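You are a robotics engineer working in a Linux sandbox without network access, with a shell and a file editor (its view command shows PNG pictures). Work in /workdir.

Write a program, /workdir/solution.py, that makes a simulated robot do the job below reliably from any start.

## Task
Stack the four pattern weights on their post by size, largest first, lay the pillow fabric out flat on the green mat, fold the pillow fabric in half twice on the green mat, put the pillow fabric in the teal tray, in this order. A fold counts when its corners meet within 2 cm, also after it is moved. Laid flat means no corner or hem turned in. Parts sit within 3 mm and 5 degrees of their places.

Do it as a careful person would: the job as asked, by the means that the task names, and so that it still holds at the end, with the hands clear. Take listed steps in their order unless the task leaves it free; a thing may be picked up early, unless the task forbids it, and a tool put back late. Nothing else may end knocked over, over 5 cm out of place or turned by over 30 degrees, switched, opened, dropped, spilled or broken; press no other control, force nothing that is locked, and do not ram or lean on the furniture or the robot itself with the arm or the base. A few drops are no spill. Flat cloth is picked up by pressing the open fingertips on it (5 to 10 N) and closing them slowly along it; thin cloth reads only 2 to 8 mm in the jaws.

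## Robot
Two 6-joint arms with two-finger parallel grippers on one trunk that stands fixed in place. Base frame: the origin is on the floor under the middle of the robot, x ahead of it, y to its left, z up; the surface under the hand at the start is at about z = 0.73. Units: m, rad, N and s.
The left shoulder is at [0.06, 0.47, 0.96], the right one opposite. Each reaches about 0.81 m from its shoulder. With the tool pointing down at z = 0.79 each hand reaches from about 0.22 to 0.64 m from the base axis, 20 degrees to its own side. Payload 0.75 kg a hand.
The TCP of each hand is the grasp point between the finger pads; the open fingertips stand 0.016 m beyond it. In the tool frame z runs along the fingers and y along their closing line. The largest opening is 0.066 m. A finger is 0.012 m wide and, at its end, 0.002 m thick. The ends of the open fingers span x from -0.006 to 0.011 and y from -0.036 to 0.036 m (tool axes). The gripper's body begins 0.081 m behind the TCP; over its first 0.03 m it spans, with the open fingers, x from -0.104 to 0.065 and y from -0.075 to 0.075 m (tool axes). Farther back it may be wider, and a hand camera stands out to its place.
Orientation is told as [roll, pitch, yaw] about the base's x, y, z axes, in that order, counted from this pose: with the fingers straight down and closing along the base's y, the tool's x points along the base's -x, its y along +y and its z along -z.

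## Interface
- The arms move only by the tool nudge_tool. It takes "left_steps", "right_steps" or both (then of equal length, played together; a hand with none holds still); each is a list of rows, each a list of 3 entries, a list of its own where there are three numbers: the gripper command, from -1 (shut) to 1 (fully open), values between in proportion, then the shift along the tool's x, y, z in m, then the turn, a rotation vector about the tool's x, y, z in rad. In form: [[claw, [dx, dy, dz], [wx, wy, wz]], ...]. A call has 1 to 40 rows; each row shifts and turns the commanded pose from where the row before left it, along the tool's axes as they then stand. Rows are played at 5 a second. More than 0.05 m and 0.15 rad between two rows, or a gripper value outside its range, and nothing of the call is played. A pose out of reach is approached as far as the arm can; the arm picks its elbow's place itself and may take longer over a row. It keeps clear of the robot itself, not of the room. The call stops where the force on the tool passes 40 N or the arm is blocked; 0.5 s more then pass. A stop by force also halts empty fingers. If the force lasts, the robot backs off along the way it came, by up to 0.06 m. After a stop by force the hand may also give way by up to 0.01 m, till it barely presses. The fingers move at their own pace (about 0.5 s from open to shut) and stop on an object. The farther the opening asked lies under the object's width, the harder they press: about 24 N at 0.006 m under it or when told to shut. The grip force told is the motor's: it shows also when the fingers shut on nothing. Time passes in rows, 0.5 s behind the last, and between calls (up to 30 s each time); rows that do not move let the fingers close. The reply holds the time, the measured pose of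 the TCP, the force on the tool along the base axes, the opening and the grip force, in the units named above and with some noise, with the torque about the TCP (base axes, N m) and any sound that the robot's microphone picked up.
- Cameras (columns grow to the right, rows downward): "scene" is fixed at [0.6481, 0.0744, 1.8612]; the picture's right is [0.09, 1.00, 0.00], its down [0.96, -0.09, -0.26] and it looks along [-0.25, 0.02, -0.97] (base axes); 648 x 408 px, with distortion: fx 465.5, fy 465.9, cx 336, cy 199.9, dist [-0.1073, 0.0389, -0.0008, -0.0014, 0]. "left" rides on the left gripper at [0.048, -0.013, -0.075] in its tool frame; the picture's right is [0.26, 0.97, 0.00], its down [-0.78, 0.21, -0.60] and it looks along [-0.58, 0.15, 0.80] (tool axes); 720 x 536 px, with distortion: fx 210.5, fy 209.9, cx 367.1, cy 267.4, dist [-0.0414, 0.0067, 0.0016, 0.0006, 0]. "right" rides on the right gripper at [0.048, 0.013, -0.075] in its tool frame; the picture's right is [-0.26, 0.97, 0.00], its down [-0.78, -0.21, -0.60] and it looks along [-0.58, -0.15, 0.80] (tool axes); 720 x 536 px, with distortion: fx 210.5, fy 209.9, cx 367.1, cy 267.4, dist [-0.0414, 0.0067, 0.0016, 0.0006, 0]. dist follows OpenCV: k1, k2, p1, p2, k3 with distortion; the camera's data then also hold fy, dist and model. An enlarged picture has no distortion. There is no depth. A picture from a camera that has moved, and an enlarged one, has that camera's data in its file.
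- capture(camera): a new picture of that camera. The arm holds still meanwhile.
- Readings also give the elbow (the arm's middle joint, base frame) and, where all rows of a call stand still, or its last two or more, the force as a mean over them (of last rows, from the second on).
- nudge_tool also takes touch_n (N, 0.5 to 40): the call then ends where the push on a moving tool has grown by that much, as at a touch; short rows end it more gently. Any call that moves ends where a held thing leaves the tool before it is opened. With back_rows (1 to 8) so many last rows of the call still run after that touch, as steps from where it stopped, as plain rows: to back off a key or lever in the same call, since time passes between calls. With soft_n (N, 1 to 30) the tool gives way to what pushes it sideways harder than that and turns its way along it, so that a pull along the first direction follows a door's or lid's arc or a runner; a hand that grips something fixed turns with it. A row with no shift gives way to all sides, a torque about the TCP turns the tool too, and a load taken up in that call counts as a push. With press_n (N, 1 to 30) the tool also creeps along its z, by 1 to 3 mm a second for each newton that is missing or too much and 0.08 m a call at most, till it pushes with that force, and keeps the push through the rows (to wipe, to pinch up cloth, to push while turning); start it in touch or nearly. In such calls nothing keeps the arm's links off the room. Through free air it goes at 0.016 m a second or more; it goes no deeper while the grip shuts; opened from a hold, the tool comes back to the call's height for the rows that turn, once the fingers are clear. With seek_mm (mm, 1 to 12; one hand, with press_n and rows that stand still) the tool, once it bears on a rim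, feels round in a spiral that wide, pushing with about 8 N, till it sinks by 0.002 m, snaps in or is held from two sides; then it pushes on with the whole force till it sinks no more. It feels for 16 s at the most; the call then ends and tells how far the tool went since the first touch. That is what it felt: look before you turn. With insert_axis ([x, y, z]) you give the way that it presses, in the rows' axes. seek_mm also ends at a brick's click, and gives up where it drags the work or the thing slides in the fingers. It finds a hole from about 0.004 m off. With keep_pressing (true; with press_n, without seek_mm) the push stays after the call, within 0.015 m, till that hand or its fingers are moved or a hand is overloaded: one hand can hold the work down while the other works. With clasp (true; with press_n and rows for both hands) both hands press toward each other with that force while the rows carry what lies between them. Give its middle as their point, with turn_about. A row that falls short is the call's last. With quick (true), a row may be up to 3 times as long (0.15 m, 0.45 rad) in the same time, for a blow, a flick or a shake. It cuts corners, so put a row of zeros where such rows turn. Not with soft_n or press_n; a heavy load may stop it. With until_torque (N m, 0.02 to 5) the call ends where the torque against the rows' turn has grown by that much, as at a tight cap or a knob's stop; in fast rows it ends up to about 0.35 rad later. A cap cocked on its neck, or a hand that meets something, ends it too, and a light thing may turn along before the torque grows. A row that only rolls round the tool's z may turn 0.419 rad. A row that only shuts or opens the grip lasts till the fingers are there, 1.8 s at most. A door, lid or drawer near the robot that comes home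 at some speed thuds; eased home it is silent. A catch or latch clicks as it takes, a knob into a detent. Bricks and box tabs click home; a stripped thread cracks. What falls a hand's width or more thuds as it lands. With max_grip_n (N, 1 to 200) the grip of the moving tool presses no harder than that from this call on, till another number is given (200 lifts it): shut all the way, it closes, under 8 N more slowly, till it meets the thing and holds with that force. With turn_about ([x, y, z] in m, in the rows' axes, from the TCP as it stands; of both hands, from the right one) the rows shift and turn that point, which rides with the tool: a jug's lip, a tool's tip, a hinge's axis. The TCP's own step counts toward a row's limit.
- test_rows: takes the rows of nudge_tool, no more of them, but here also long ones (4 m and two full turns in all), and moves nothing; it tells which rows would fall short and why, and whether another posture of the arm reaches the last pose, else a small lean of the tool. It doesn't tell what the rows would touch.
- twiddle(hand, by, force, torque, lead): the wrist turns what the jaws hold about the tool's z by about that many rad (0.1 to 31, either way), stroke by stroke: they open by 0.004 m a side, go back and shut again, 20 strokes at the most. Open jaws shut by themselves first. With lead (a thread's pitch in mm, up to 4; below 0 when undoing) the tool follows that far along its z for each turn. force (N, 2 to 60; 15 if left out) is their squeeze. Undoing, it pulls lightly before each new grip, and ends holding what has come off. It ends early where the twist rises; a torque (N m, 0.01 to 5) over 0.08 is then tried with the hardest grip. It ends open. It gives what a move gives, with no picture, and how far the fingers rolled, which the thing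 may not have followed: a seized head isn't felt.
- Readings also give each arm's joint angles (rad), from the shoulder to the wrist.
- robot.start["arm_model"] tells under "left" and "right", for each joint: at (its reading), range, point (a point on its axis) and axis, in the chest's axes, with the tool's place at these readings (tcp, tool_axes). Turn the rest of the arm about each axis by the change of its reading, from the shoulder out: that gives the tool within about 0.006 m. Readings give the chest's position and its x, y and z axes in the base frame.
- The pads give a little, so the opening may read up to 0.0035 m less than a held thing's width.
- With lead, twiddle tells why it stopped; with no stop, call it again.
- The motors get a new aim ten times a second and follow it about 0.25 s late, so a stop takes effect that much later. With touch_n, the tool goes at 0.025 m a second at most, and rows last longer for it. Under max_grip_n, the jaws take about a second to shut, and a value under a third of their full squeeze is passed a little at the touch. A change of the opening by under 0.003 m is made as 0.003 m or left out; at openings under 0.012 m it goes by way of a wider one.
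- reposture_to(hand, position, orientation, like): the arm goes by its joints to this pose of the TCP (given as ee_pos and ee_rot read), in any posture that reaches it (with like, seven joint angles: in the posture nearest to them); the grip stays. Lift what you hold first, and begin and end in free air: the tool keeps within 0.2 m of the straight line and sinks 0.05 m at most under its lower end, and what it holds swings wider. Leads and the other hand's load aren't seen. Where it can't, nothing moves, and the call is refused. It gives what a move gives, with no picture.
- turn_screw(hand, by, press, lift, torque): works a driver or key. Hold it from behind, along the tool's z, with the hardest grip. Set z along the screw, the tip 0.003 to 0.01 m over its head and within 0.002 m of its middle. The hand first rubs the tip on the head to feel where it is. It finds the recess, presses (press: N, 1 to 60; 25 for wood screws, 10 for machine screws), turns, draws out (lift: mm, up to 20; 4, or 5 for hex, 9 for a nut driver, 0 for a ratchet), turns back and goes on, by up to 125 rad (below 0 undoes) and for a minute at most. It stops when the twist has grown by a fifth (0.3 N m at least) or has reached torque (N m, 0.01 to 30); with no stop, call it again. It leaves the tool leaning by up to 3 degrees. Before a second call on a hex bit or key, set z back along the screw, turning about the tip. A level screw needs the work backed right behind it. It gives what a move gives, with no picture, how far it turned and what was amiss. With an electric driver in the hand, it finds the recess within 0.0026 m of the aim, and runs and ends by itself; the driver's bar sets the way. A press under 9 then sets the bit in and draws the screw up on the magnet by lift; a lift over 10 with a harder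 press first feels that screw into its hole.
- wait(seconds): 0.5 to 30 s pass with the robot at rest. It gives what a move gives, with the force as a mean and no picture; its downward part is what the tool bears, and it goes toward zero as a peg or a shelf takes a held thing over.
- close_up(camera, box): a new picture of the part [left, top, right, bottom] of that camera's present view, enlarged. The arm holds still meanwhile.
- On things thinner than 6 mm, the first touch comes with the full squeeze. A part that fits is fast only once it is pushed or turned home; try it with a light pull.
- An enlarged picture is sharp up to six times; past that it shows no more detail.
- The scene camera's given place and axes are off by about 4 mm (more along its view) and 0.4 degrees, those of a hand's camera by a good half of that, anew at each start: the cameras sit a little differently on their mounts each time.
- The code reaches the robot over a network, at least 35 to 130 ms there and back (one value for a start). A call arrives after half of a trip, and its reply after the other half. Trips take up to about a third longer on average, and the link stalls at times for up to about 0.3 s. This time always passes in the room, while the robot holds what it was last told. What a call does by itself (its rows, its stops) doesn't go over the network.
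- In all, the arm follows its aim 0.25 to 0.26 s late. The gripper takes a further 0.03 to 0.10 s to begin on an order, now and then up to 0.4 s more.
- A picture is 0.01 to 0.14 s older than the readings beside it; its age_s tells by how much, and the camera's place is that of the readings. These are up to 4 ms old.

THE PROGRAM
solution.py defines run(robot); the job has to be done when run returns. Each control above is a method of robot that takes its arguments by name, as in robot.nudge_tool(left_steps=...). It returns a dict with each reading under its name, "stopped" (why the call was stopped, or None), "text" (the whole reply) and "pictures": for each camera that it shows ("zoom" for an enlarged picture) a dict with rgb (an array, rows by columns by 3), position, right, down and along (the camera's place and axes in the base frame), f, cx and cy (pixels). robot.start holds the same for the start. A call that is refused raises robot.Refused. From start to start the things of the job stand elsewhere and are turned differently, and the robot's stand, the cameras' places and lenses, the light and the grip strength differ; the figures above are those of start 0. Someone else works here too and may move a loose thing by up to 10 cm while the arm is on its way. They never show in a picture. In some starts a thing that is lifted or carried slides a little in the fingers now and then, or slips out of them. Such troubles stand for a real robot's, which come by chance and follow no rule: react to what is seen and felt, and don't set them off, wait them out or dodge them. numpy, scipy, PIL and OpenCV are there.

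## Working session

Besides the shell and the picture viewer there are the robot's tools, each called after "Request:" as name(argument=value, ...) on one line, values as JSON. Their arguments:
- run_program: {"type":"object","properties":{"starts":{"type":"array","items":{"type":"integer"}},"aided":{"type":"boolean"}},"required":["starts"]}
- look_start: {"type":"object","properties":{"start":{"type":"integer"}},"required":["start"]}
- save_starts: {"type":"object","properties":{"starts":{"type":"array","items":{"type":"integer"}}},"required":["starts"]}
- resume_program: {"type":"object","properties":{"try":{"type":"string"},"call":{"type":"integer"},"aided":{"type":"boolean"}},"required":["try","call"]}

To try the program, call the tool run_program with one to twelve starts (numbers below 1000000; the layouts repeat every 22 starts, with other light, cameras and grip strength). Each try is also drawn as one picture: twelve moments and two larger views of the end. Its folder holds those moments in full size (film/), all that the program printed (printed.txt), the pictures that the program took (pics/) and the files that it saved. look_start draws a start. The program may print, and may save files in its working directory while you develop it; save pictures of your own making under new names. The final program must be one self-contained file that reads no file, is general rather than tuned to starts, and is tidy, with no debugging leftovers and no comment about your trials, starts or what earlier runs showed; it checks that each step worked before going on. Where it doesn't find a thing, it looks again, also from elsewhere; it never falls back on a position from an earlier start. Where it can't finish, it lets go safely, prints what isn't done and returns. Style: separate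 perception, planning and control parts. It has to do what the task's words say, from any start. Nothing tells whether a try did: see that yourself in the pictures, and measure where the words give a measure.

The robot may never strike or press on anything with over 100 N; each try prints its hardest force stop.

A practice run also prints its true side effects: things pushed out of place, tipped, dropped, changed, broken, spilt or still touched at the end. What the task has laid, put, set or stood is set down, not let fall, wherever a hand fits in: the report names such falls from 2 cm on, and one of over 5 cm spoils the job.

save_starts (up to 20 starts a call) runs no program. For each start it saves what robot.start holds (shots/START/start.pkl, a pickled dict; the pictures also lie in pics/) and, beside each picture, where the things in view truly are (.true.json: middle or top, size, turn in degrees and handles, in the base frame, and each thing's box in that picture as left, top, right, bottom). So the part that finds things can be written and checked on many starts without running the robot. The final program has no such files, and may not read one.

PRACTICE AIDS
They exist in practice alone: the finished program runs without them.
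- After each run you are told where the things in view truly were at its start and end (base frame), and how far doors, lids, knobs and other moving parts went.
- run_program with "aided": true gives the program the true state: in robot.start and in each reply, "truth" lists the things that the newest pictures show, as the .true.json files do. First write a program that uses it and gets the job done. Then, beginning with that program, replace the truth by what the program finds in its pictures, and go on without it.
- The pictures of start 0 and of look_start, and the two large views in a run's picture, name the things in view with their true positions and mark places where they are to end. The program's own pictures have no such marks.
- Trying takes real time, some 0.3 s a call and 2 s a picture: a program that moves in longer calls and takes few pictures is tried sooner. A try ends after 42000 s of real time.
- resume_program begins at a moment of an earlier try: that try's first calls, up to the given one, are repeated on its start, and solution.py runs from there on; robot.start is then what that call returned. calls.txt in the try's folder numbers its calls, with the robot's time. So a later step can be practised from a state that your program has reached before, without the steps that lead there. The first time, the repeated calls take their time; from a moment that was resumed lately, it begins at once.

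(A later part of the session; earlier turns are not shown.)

```bash
cd /workdir && cat tmp/L; ls; cat e38.py; cat v.sh; cat mk.py; wc -l src/*
```

```text
#!/bin/bash
ls /workdir/runs | sort | tail -1 | cut -c1-3
cam.py
core.py
cors.py
dev.py
e1.py
e10.py
e11.py
e12.py
e13.py
e14.py
e15.py
e16.py
e17.py
e18.py
e19.py
e2.py
e20.py
e21.py
e22.py
e23.py
e24.py
e25.py
e26.py
e27.py
e28.py
e29.py
e3.py
e30.py
e31.py
e32.py
e33.py
e34.py
e35.py
e36.py
e37.py
e38.py
e39.py
e4.py
e40.py
e41.py
e42.py
e43.py
e44.py
e45.py
e46.py
e47.py
e48.py
e49.py
e5.py
e50.py
e51.py
e52.py
e53.py
e54.py
e55.py
e56.py
e57.py
e58.py
e59.py
e6.py
e60.py
e61.py
e62.py
e63.py
e64.py
e65.py
e66.py
e67.py
e68.py
e69.py
e7.py
e70.py
e71.py
e72.py
e73.py
e74.py
e75.py
e76.py
e8.py
e9.py
ed.py
fig.py
fitm.py
kin.py
ld.py
mk.py
mont.py
pick.py
pics
reg.py
runs
shots
solution.py
src
start0
summ.py
tmp
tops.py
v.sh
xb.py
xf.py
xlib.py
def main(robot):
    rig=Rig(robot); table=Table(calibrate(rig)); KEEP.update(limit=V.get('limit',300),again=V.get('again',0),seed=V.get('seed',0)); CHOICES.update(V.get('choices',{})); P.update(V.get('P',{}))
    try:
        if V.get('weights'):
            stack_weights(rig,table); Q=np.array(Spy.truth['weight post']['centre'])
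            log('NOTE W',[ss(1000*(np.array(Spy.truth[n+' pattern weight']['centre'])-[*Q[:2],0.73])) for n in ('large','medium','small','tiny')])
        put_fabric_away(rig,table,[]); log('NOTE DONE',round(Spy.t))
    except StepFailed as e: log('NOTE FAILED',e)
#!/bin/bash
# v.sh experiment 'variant' run:call...
e=$1; echo "V=$2" > tmp/v.py; shift; shift; ./mk.py $e,tmp/v.py "$@"
#!/usr/bin/env python3
"""mk.py [experiment.py [run call]] : build solution.py"""
import sys, glob, pickle, base64, zlib, re
src=''.join(open(f).read() for f in sorted(glob.glob('/workdir/src/*.py')))
open('/workdir/core.py','w').write(src+'\ndef log(*a): pass\ndef off_truth(*a): pass\ndef top_error(*a): pass\n')
if len(sys.argv)==1:
    out=''.join(l for l in src.splitlines(True) if not l.rstrip().endswith('#dev')).rstrip()+'\n'
else:
    out=src.replace('def run(robot)','def real_run(robot)')+open('/workdir/dev.py').read()+''.join(open(f).read() for f in sys.argv[1].split(','))
    if len(sys.argv)>2:
        D=[]
        for arg in sys.argv[2:]:
            r,n=arg.split(':'); d=pickle.load(open(f'/workdir/runs/{r}/state.pkl','rb')); n=int(n)
            d['state']=d.pop('states')[n]; d['n']=n; d['name']=r; D.append(d)
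        out+='\nSTATE=%r\n'%base64.b64encode(zlib.compress(pickle.dumps(D)))
open('/workdir/solution.py','w').write(out); compile(out,'solution.py','exec')
   152 src/00_head.py
   209 src/10_view.py
   126 src/15_things.py
   290 src/20_fabric_view.py
   140 src/30_arm.py
    70 src/35_reach.py
    26 src/38_weight_plan.py
   306 src/40_fabric_plan.py
   178 src/50_rig.py
   146 src/55_hands.py
    62 src/60_calib.py
   149 src/65_weights.py
   266 src/75_fabric.py
   218 src/80_fold.py
  2338 total
```

```bash
cd /workdir && cat src/75_fabric.py src/80_fold.py
```

```text
def look_at_fabric(rig, table):
    """The fabric's silhouette, from an enlarged picture of wherever it lies."""
    for _ in range(3):
        extent = fabric_extent(rig.scene_view())
        if extent is not None:
            top = TopView(rig.scene_view(above(extent.grown(0.05).corners)), extent.middle,
                          length(extent.size) / 2 + 0.05, 0.001, table.floor_at(extent.middle) + 0.003)
            for patch in fabric_patches(top):
                fab(); log('   seen', round(top.area(patch), 4), Silhouette(top, patch).box)  #dev
                return Silhouette(top, patch)
    raise Mishap("the fabric is not to be seen")


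def look_afresh(rig, table):
    """Take the hands out of the way and see how everything stands; tells the fabric's silhouette."""
    park(rig)
    survey(rig, table)
    return look_at_fabric(rig, table)


def take_tip(rig, table, hand, tip, bite, later):
    """Pinch a tip of the fabric after a close look at it; its middle line is to run in another direction later.

    Tells the grip."""
    arm, swing = rig.arms[hand], wrapped(bearing(later) - bearing(tip.inward))
    pose, cost = plan_bite(arm, table, tip, bite, swing)
    if cost > 10:
        raise Mishap("a tip of the fabric is out of reach")
    if not travel(rig, {hand: pose}, bite.opening):
        raise Mishap("a hand was stopped on its way")
    if table.vessel_at(tip.place) == "basket":
        return gather(rig, hand, pose)
    tip = tip_near(rig.hand_view(hand), tip)
    closer, cost = plan_bite(arm, table, tip, bite, swing)
    log('closer', (1000 * (closer.point - pose.point)).round(), round(cost, 2))  #dev
    return grip_on(tip, pinch(rig, hand, closer if cost < 10 else pose))


def span_of(rig):
    return float(length(rig.goal("left").point - rig.goal("right").point))


def hang_from(rig, hand, place):
    """Lift the fabric clear of everything by one hand, and bring it over a place."""
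    arm, start = rig.arms[hand], rig.goal(hand)
    rig.move({hand: [reaching(arm, np.maximum(start.point, above(start.point, 0.15)), facing_of(start)),
                     reaching(arm, above(arm.within(start.point, 0.58), 0.56)),
                     reaching(arm, above(arm.within(place, 0.7), 0.55))]}, speed=0.24, rest=2)


def trail(rig, hand, stations):
    """Trail the fabric from the other hand's side across the mat; stations tell the way gone and the height."""
    hang_from(rig, hand, np.array([0.42, -0.15 * SIDE[hand]]))
    first = rig.goal(hand).point[:2]
    rig.move({hand: [reaching(rig.arms[hand], above(first + (0.0, SIDE[hand] * way), height)) for way, height in stations]})


def set_down(rig, table):
    """Lay whatever fabric the hands hold on the mat, and let go of it."""
    hands = [hand for hand in HANDS if rig.jaws[hand] <= FABRIC_GRIP]
    if len(hands) == 2:
        stations = [held_across(table.mat, -0.05, np.clip(span_of(rig), 0.22, 0.34), height) for height in (0.2, 0.02)]
        rig.move(plan_carry(rig.arms, table, {hand: facing_of(rig.goal(hand)) for hand in HANDS}, stations))
    elif hands:
        park(rig, [OTHER[hands[0]]])
        trail(rig, hands[0], [(0.0, 0.42), (0.3, 0.1), (0.32, 0.02)])
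    if hands:
        let_go(rig, hands, 0.05)


def hold_out(rig, table, spot, grips, way, stations):
    """Carry the held edge of the fabric through stations, as it is to be laid down going ahead (1) or back (-1)."""
    ahead, across = spot.axes.T
    facings = {hand: heading(bearing(-way * ahead - SIDE[hand] * across) + grips[hand].skew) for hand in HANDS}
    carry(rig, table, facings, [held_across(spot, *station) for station in stations], 0.15, rest=2)
    fab()  #dev


def sight_hanging_tip(rig, hand, twist):
    """Turn the hanging fabric, bring its lowest tip to the height of a level hand, and find it; None if it is gone."""
    arm, holder = rig.arms[hand], rig.arms[OTHER[hand]]
    top = rig.goal(OTHER[hand]).point
    region = Rectangle(top[:2], np.full(2, 0.22), bearing(arm.outward(top)))
    rig.move({hand: side_pose(arm, above(top, 0.28), 0.2)}, jaws={hand: FULL_OPENING})
    tip = hanging_tip([rig.hand_view(hand)], region._replace(size=region.size * [0, 1]), (0.01, 0.42))
    if tip is None:
        return None
    rise = min(TABLE_Z + 0.15 - tip.point[2], TABLE_Z + 0.63 - top[2])
    height = tip.point[2] + rise - TABLE_Z
    facing = heading(bearing(holder.outward(top)) + twist)
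    rig.move({OTHER[hand]: reaching(holder, top + rise * UP, facing)}, rest=2)
    views = []
    for aside in (-0.13, 0.22, 0.03):
        rig.move({hand: side_pose(arm, above(top, height + 0.05), 0.15, SIDE[hand] * aside)}, rest=1)
        views.append(rig.hand_view(hand, np.concatenate([above(region.grown(-0.03).corners, height + way)
                                                         for way in (-0.05, 0.04)])))
    return hanging_tip(views, region, (max(height - 0.06, 0.08), height + 0.05))


def take_hanging_corner(rig, hand):
    """Take the lowest corner of the fabric that hangs from the other hand, once it is turned edgeways
    to the jaws. Tells the way from grip to grip."""
    arm, holder, twist = rig.arms[hand], OTHER[hand], 0.0
    clear = side_pose(arm, above(rig.goal(holder).point, 0.28), 0.2)
    rig.swing(hand, clear)
    for tolerance in (0.55, 0.65, 0.9, 1.6, 1.6, 1.6):
        tip = sight_hanging_tip(rig, hand, twist)
        log('NOTE tip', tip_error(rig, hand, tip and tip.point))  #dev
        if tip is None:
            twist = wrapped(2 * (twist + 0.7)) / 2
            continue
        askew = wrapped(2 * (tip.plane - bearing(arm.outward(tip.point)))) / 2
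        log('NOTE', round(np.degrees(askew)))  #dev
        twist = wrapped(2 * (twist - askew)) / 2 if abs(twist - askew) > 2.2 else twist - askew
        if abs(askew) > tolerance:
            continue
        grip = tip.point + HANGING_GRIP.offset[0] * UP
        rig.move({hand: [side_pose(arm, grip, back) for back in (0.09, 0.03)]})
        rig.hand_view(hand)  #dev
        rig.steer(hand, side_pose(arm, grip, -0.016))
        rig.set_jaws({hand: AIR_GRIP}, rows=3)
        log('PINCHED', hand, rig.opening(hand))  #dev
        if rig.opening(hand) > AIR_GRIP + 0.0003:
            chord, grip = span_of(rig), grip + 0.05 * UP
            aslant = grip + (chord - 0.04) * unit([0, SIDE[holder], 1])
            rig.move({hand: side_pose(arm, grip), holder: reaching(rig.arms[holder], aslant, facing_of(rig.goal(holder)))})
            rig.swing(hand, side_pose(arm, grip + 0.02 * UP, lean=0.4))
            return chord
        rig.set_jaws({hand: FULL_OPENING})
        rig.move({hand: side_pose(arm, grip, 0.12)})
    rig.swing(hand, side_pose(arm, clear.point, lean=0.3))
    raise Mishap("no corner of the fabric hangs free")


def trail_next_corner(rig, table, spot, keepers, chord):
    """Trail the fabric away from the robot, and let go with a hand that can then take a better corner.

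    Tells that hand and the corner, or None for a hidden one."""
    hand, span = OTHER[keepers[0]], np.clip(chord - 0.012, 0.24, 0.44)
    grips = {keepers[0]: HANGING_GRIP, hand: Grip(None, bearing(facing_of(rig.goal(hand))) + SIDE[hand] * np.pi / 2)}
    lane = Rectangle(np.array([0.3, spot.middle[1] / 2]), None, 0.0)
    hold_out(rig, table, lane, grips, 0, [(0.12, span - 0.01, 0.4), (0.0, span, 0.4)])
    hold_out(rig, table, lane, grips, 0, [(0.0, span, 0.37), (0.31, span, 0.09)])
    keeper, corner = next_corner(rig.arms, table, look_at_fabric(rig, table), {hand: rig.goal(hand).point for hand in HANDS}, keepers)
    log('NOTE', round(1000 * chord), held_corners(rig), keeper[0], corner and which_corner(corner))  #dev
    hand = OTHER[keeper]
    carry(rig, table, {hand: facing_of(rig.goal(hand))}, [{hand: above(rig.goal(hand).point, 0.04)}])
    let_go(rig, [hand], 0.04)
    park(rig, [hand])
    return hand, corner


def shed(rig, table, spot, hand):
    """Stand the held hem on end under the hand that has just taken it, so that a flap that lay over it slides off."""
    carry(rig, table, {side: facing_of(rig.goal(side)) for side in HANDS},
          [{side: above(rig.goal(side).point, 0.14) for side in HANDS},
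           {side: above(spot.place((-0.02, SIDE[side] * 0.06)), 0.55 if side == hand else 0.23) for side in HANDS}], rest=3)
    fab()  #dev


def unfurl(rig, table, spot, hand):
    """Open out the fabric that a hand holds by any point. The other hand takes the corner that hangs lowest,
    and one of them then takes the next corner. Till that gives them a long hem, they go on by turns."""
    grips = {}
    for _ in range(4):
        if Spy.t > KEEP.get('limit', 1e9): raise StepFailed('time')  #dev
        hang_from(rig, hand, np.array([0.44, 0.03 * SIDE[hand]]))
        chord, grips[OTHER[hand]] = take_hanging_corner(rig, OTHER[hand]), HANGING_GRIP
        keepers = [OTHER[hand]] + [hand] * (hand in grips and chord > FABRIC_SIZE[1])  # a diagonal has two corners
        hand, corner = trail_next_corner(rig, table, spot, keepers, chord)
        if corner is None:
            hand = OTHER[hand]
            continue
        grips[hand] = take_tip(rig, table, hand, corner, hem_bite(hand, -1), np.array([1.0, -SIDE[hand]]))
        shed(rig, table, spot, hand)
        seen = lay_out(rig, table, spot, grips, -1, HEM_SPAN + 0.015)
        if seen.is_spread():
            return
        if seen.depth(rig.goal(hand).point) < -0.09:
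            hand = OTHER[hand]
        let_go(rig, [OTHER[hand]], 0.04)
        park(rig, [OTHER[hand]])
    raise Mishap("the fabric shows no long hem")


def trail_out(rig, table, spot, grips, way, stations):
    """Hang the fabric up by the long hem in the hands and lower it through stations."""
    carry(rig, table, {hand: facing_of(rig.goal(hand)) for hand in HANDS},
          [{hand: np.maximum(rig.goal(hand).point, above(rig.goal(hand).point, 0.14)) for hand in HANDS}])
    hold_out(rig, table, spot, grips, way, [(0.0, stations[0][1] - 0.005, 0.38), stations[0]])
    hold_out(rig, table, spot, grips, way, stations[1:])


def lay_out(rig, table, spot, grips, way, span=HEM_SPAN):
    """Lay the fabric on its spot by the long hem in the hands, going ahead (1) or back (-1), and let go
    if it has spread. Tells its silhouette before that."""
    trail_out(rig, table, spot, grips, way, [(way * (0.14 - short), span, height) for short, height in landing(0.3, 0.024)])
    seen = look_at_fabric(rig, table)
    log('NOTE dis', round(1000 * seen.disorder(-way)), *map(which_corner, seen.hem(-way).values()))  #dev
    if seen.is_spread():
        unpinch(rig, table, grips, hem_corners(*spot.corners[list(Silhouette.HEMS[way])], way))
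    return seen


def take_hem(rig, table, spot, seen, way):
    """Take the far (1) or the near (-1) hem by both its ends; tells the grips."""
    ahead, across = spot.axes.T
    grips = {}
    for hand, corner in seen.hem(way).items():
        grips[hand] = take_tip(rig, table, hand, corner, hem_bite(hand, way), -way * ahead - SIDE[hand] * across)
        if len(grips) == 1:
            rig.move({hand: shifted(rig.goal(hand), -0.03 * SIDE[hand] * across)})
    log('grips', grips)  #dev
    return grips


def smooth(rig, table, seen):
    """Stretch slack lines and rub turned-in corners open, each once at most; tells the fabric's silhouette."""
    done = []
    while seen.is_spread():
        gaps(); log('NOTE', ''.join('xo'[int(o)] for o in seen.open_corners()), round(1000 * seen.deepest_dent()), round(1000 * table.mat.depth(seen.rim).min()))  #dev
        opened = seen.open_corners()
        slack = [line for line in (*seen.HEMS.values(), *seen.DIAGONALS)
                 if line not in done and seen.shortfall(line) > 0.012 and opened[list(line)].all()]
        tucked = [index for index in range(4) if index not in done and not opened[index]]
        if seen.worst_shortfall() > 0.04 or opened.sum() < 2:
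            break
        if tucked:
            done.append(tucked[0])
            plan = plan_rub(rig.arms, table, seen, tucked[0])
            log('NOTE rub', tucked[0], plan is not None)  #dev
            if plan:
                rub(rig, *plan)
        elif slack and opened.all():
            done.append(max(slack, key=seen.shortfall))
            log('NOTE stretch', *done[-1])  #dev
            stroke(rig, table, plan_stretch(seen, done[-1]))
        else:
            break
        seen = look_afresh(rig, table)
    return seen


def spread_out(rig, table, tried):
    """Get the fabric to lie flat on the mat, from whatever state it is in; tells its silhouette."""
    ways = []
    for _ in range(8):
        seen, spot = smooth(rig, table, look_afresh(rig, table)), plan_spot(table)
        if table.mat.depth(seen.rim).min() > -0.003 and seen.is_flat() and plan_crease_grips(rig.arms, table, seen):
            return seen
        if Spy.t > KEEP.get('limit', 1e9): raise StepFailed('time')  #dev
        way = plan_relay(rig.arms, table, seen, ways)
        if way:
            log('NOTE relay', way)  #dev
            ways.append(way)
            if not lay_out(rig, table, spot, take_hem(rig, table, spot, seen, way), way).is_spread():
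                raise Mishap("a corner has slipped out")
        else:
            hand, tip = plan_heap_grip(rig.arms, table, seen, tried)
            ways.clear()
            tried.append(tip.place)
            take_tip(rig, table, hand, tip, HEAP_BITE, tip.inward)
            unfurl(rig, table, spot, hand)
    raise Mishap("the fabric does not lie flat")


def centre_on_crease(rig, grips):
    """Look from just above the grips, and tell them as shifted onto the fabric's middle line."""
    rig.move({hand: raised(grip, 0.02) for hand, grip in grips.items()}, rest=1)
    centred = {}
    for hand, grip in grips.items():
        across = unit(grip.axes[:2, 1])
        centred[hand] = shifted(grip, across * (mirror_line(rig.hand_view(hand), grip.point, across) or 0.0))
    return centred


def try_pleats(rig, grips, pleat, follow):
    """Gather pleats, while the hands follow the closing fingers by some shift.

    Jaws that have not got all layers cleanly let them out again; tells these hands."""
    if not press_down(rig, grips, pleat.push):
        raise Mishap("a hand was stopped on its way")
    close_along(rig, grips, follow, pleat.grip)
    rig.move({hand: raised(shifted(grip, follow), 0.012) for hand, grip in grips.items()}, speed=0.05, rest=2)
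    for h in grips: log('PINCHED', h, rig.opening(h)); rig.hand_view(h)  #dev
    failed = [hand for hand in grips if not pleat.thickness[0] < rig.opening(hand) < pleat.thickness[1]]
    if failed:
        press_down(rig, {hand: shifted(grips[hand], follow) for hand in failed})
        close_along(rig, failed, -follow, pleat.width)
        rig.move({hand: raised(grips[hand], 0.03) for hand in failed}, speed=0.1)
    return failed


def take_pleats(rig, grips, pleat, aside, follow=np.zeros(2)):
    """Get a clean pleat in both hands, trying a little aside if need be; tells the grips."""
    grips, failed = dict(grips), HANDS
    for way in (0, 1, -2, 1.5, -1):
        grips.update({hand: shifted(grips[hand], way * aside) for hand in failed})
        failed = try_pleats(rig, {hand: grips[hand] for hand in failed}, pleat, follow)
        if not failed:
            return {hand: shifted(grip, follow) for hand, grip in grips.items()}
    raise Mishap("the jaws get no clean hold of all layers")


def check_fold(seen, size):
    cg('FOLD'); log('NOTE size', ss(1000 * (np.sort(seen.box.size) - size)), round(seen.area / size.prod(), 3))  #dev
    if np.abs(np.sort(seen.box.size) - size).max() > 0.04:
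        raise Mishap("the fabric's corners do not meet")
    return seen


def fold_lengthwise(rig, table, seen):
    """Lift the flat fabric by its middle line, so that its halves hang together, and trail it down as a strip."""
    grips, ahead = plan_crease_grips(rig.arms, table, seen), seen.box.axes[:, 0]
    if not travel(rig, grips, CREASE_PLEAT.width):
        raise Mishap("a hand was stopped on its way")
    grips = take_pleats(rig, centre_on_crease(rig, grips), CREASE_PLEAT, 0.004 * leftward(ahead))
    for paths in plan_trail(grips, ahead):
        lead(rig, paths, speed=0.12, rest=2)
    unscoop(rig, HANDS, -ahead, 0.03)
    return check_fold(look_afresh(rig, table), STRIP_SIZE)


def turn_strip(rig, table, seen, figure):
    """Turn the strip so that the end at which its lower layer stands out is the near one: that layer
    will go round the outside of the next fold. Tells the silhouette, and on which side it then is open."""
    side = lower_layers_end(seen, figure)
    if side is None:
        raise Mishap("the fabric's corners do not meet")
    swivel(rig, plan_strip_turn(rig.arms, table, seen.box, side), STROKING_JAWS)
    two(side)  #dev
    return check_fold(look_afresh(rig, table), STRIP_SIZE), side


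def press_end(rig, hand, corner):
    """Tip the packet's uppermost end forward: the grip has left a kink in it."""
    *approach, end = plan_end_press(rig.arms[hand], corner)
    travel(rig, {hand: approach[0]}, STROKING_JAWS)
    rig.move({hand: approach}, speed=0.08)
    press_down(rig, {hand: end}, 10.0)
    lift_off(rig, [hand])


def fold_crosswise(rig, table, seen, side):
    """Take the strip's near end, draw the strip within reach by it, and lay it on the far end."""
    grips, ahead = plan_end_grips(seen, side)
    if not travel(rig, grips, END_PLEAT.width):
        raise Mishap("a hand was stopped on its way")
    relate()  #dev
    grips = take_pleats(rig, grips, END_PLEAT, -0.002 * ahead, END_PLEAT.width / 2 * ahead)
    middle = (grips["left"].point + grips["right"].point)[:2] / 2
    back = max(0.225, table.mat.corners[:, 0].min() - 0.075) - middle[0]
    lead(rig, plan_end_carry(rig.arms, table, grips, middle, ahead, [(0.0, 0.03, 0.3), (back, 0.19, 0.3)]), speed=0.1, rest=2)
    corner, middle = plan_end_place(look_at_fabric(rig, table), {hand: rig.goal(hand).point for hand in HANDS}, side,
                                    rig.opening(OTHER[side]))

    def lay(stations, **options):
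        lead(rig, plan_end_carry(rig.arms, table, grips, middle, -corner.axes[0], stations), **options)
        shot(rig, side)  #dev

    log('NOTE end', ss(1000 * middle))  #dev
    lay([(-0.215, 0.17, 0.3), (-0.13, 0.14, 0.3), (-0.062, 0.06, 0.3), (-0.054, 0.024, 0.3)], speed=0.08, rest=1)
    # The rear fingers draw back to let the end spring open; it falls forward as the front ones leave.
    lay([(-0.077, 0.032, 0.3)], speed=0.014, jaws=dict.fromkeys(HANDS, 0.05), rest=1)
    lay([(-0.059, 0.04, 0.3), (-0.029, 0.08, 0.3)], speed=0.05)
    park(rig, [OTHER[side]])
    press_end(rig, side, corner)
    seen = check_fold(look_afresh(rig, table), PACKET_SIZE)
    insets = (outermost_corners(seen.rim, corner) - corner.place) @ corner.axes.T
    log('NOTE beyond', ss(1000 * insets), ss(1000 * (TC() - corner.place) @ corner.axes.T) if Spy.truth else '')  #dev
    if length(insets - LOWEST_CORNER).max() > CORNERS_MEET:
        raise Mishap("the strip's end has fallen beyond the other one")
    return seen


def turn_packet(rig, table, seen):
    swivel(rig, {"left": plan_packet_turn(rig.arms["left"], table, seen.box)}, FULL_OPENING)
    return check_fold(look_afresh(rig, table), PACKET_SIZE)


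def corner_gap(rig, table, hand, corner, figure):
    """Measure a packet's loose corner. Tells the uppermost layer's, how far that lies behind the one that is farthest
    along and how high it is, and the widest gap between the corners."""
    views, floor = [], table.floor_at(corner.place + 0.05 * corner.axes.sum(0))
    for pose in plan_corner_looks(corner):
        travel(rig, {hand: pose}, FULL_OPENING, rest=1)
        views.append(rig.hand_view(hand, above(corner.place + list(product((-0.025, 0.15), (-0.025, 0.07))) @ corner.axes)))
    uppermost, outermost = uppermost_corner(views, corner, figure), corners_in(views[0], corner, floor)
    if uppermost is None or outermost is None:
        raise Mishap("the packet's corners do not lie open on each other")
    corners, (*behind, height) = np.vstack([uppermost, outermost]), uppermost - outermost[0]
    note_gap(corner, corners)  #dev
    return corner._replace(place=uppermost[:2]), behind @ corner.axes[0], height, length(corners[:, None] - corners).max()


def uncurl(rig, corner):
    """Bend the kink behind a corner the other way: raise a ridge there between the fingertips, and draw it flat again."""
    pose = over_corner(corner, (0.024, 0.008), 0.004)
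    if travel(rig, {"right": pose}, 0.04) and press_down(rig, {"right": pose}, 6.0):
        for opening in (0.019, 0.043):
            rig.set_jaws({"right": opening}, rows=4)
    lift_off(rig, ["right"])


def even_corners(rig, table, seen, side, figure):
    """Lay the packet's uppermost corner down, and draw it forward till it meets the others."""
    for spare in (3, 2, 1, 0):
        corner = loose_corner(seen, side)
        uppermost, behind, height, gap = corner_gap(rig, table, "right", corner, figure)
        if spare > 1 and height > 0.009 and behind < 0.012:
            uncurl(rig, uppermost)
        elif spare and behind > (0.004 if spare > 1 else 0.007):
            rub(rig, "right", -(behind + 0.012) * corner.axes[0], plan_tug(seen, corner), 3.0)
        else:
            break
        seen = check_fold(look_afresh(rig, table), PACKET_SIZE)
    if gap > CORNERS_MEET:
        raise Mishap("the fabric's corners do not meet")


def take_packet(rig, table):
    """Scoop up the packet's closed end. The finger that bears on it holds still, or it would drag the upper half along."""
    for width in PACKET_PLEAT.width + np.array([0.0, 0.007, -0.005, 0.012]):
        seen = look_afresh(rig, table)
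        grips = {"left": plan_scoop(rig.arms["left"], table, seen, width)}
        travel(rig, grips, width)
        if not try_pleats(rig, grips, PACKET_PLEAT._replace(width=width), -width / 2 * seen.box.axes[:, 1]):
            return
    raise Mishap("the jaws get no clean hold of all layers")


def put_in_tray(rig, table, side, figure):
    """Take the packet by its closed end and draw it over the tray's wall, so that its layers stay lying on each other."""
    take_packet(rig, table)
    survey(rig, table)
    tray = table.vessels["teal tray"].outline
    lead(rig, {"left": plan_tray_entry(tray)}, speed=0.08, rest=1)
    unscoop(rig, ["left"], tray.axes[:, 1], 0.036)
    seen = check_fold(look_afresh(rig, table), PACKET_SIZE)
    log('NOTE in', round(1000 * table.vessels["teal tray"].outline.depth(seen.rim).min()))  #dev
    if table.vessels["teal tray"].outline.depth(seen.rim).min() < -0.01:
        raise Mishap("the packet hangs over the tray's wall")
    if corner_gap(rig, table, "left", loose_corner(seen, side), figure)[-1] > CORNERS_MEET:
        raise Mishap("the fabric's corners have parted in the tray")


def put_fabric_away(rig, table, to_do):
    """Spread the fabric, fold it and put it in the tray; after a mishap it is taken up afresh."""
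    tried = []
    for spare in reversed(range(FABRIC_ROUNDS)):
        try:
            to_do[:] = STEPS[1:]
            set_down(rig, table)
            flat = spread_out(rig, table, tried)
            log('NOTE FLAT', round(Spy.t), true_slant()); draw(rig); KEEP['figure'] = flat.corner_figure()  #dev
            to_do.pop(0)
            figure = flat.corner_figure()
            strip, side = turn_strip(rig, table, fold_lengthwise(rig, table, flat), figure)
            packet = turn_packet(rig, table, fold_crosswise(rig, table, strip, side))
            even_corners(rig, table, packet, side, figure)
            to_do.pop(0)
            put_in_tray(rig, table, side, figure)
            if Spy.t < KEEP.get('again', 0): continue  #dev
            to_do.pop(0)
            return
        except Mishap:
            log('NOTE MISHAP', traceback.format_exc().split('Mishap: ')[-1].strip())  #dev
            if not spare or rig.reading["t"] > PATIENCE:
                raise


def run(robot):
    rig, table, to_do = Rig(robot), None, list(STEPS)
    try:
        table = Table(calibrate(rig))
        stack_weights(rig, table)
        put_fabric_away(rig, table, to_do)
    except (StepFailed, robot.Refused) as trouble:
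        print(f"Stopped, as {trouble}. Not done: {'; '.join(to_do)}.")
    try:
        set_down(rig, table)
        park(rig)
    except (StepFailed, robot.Refused) as trouble:
        print(f"The hands are not clear, as {trouble}.")
```

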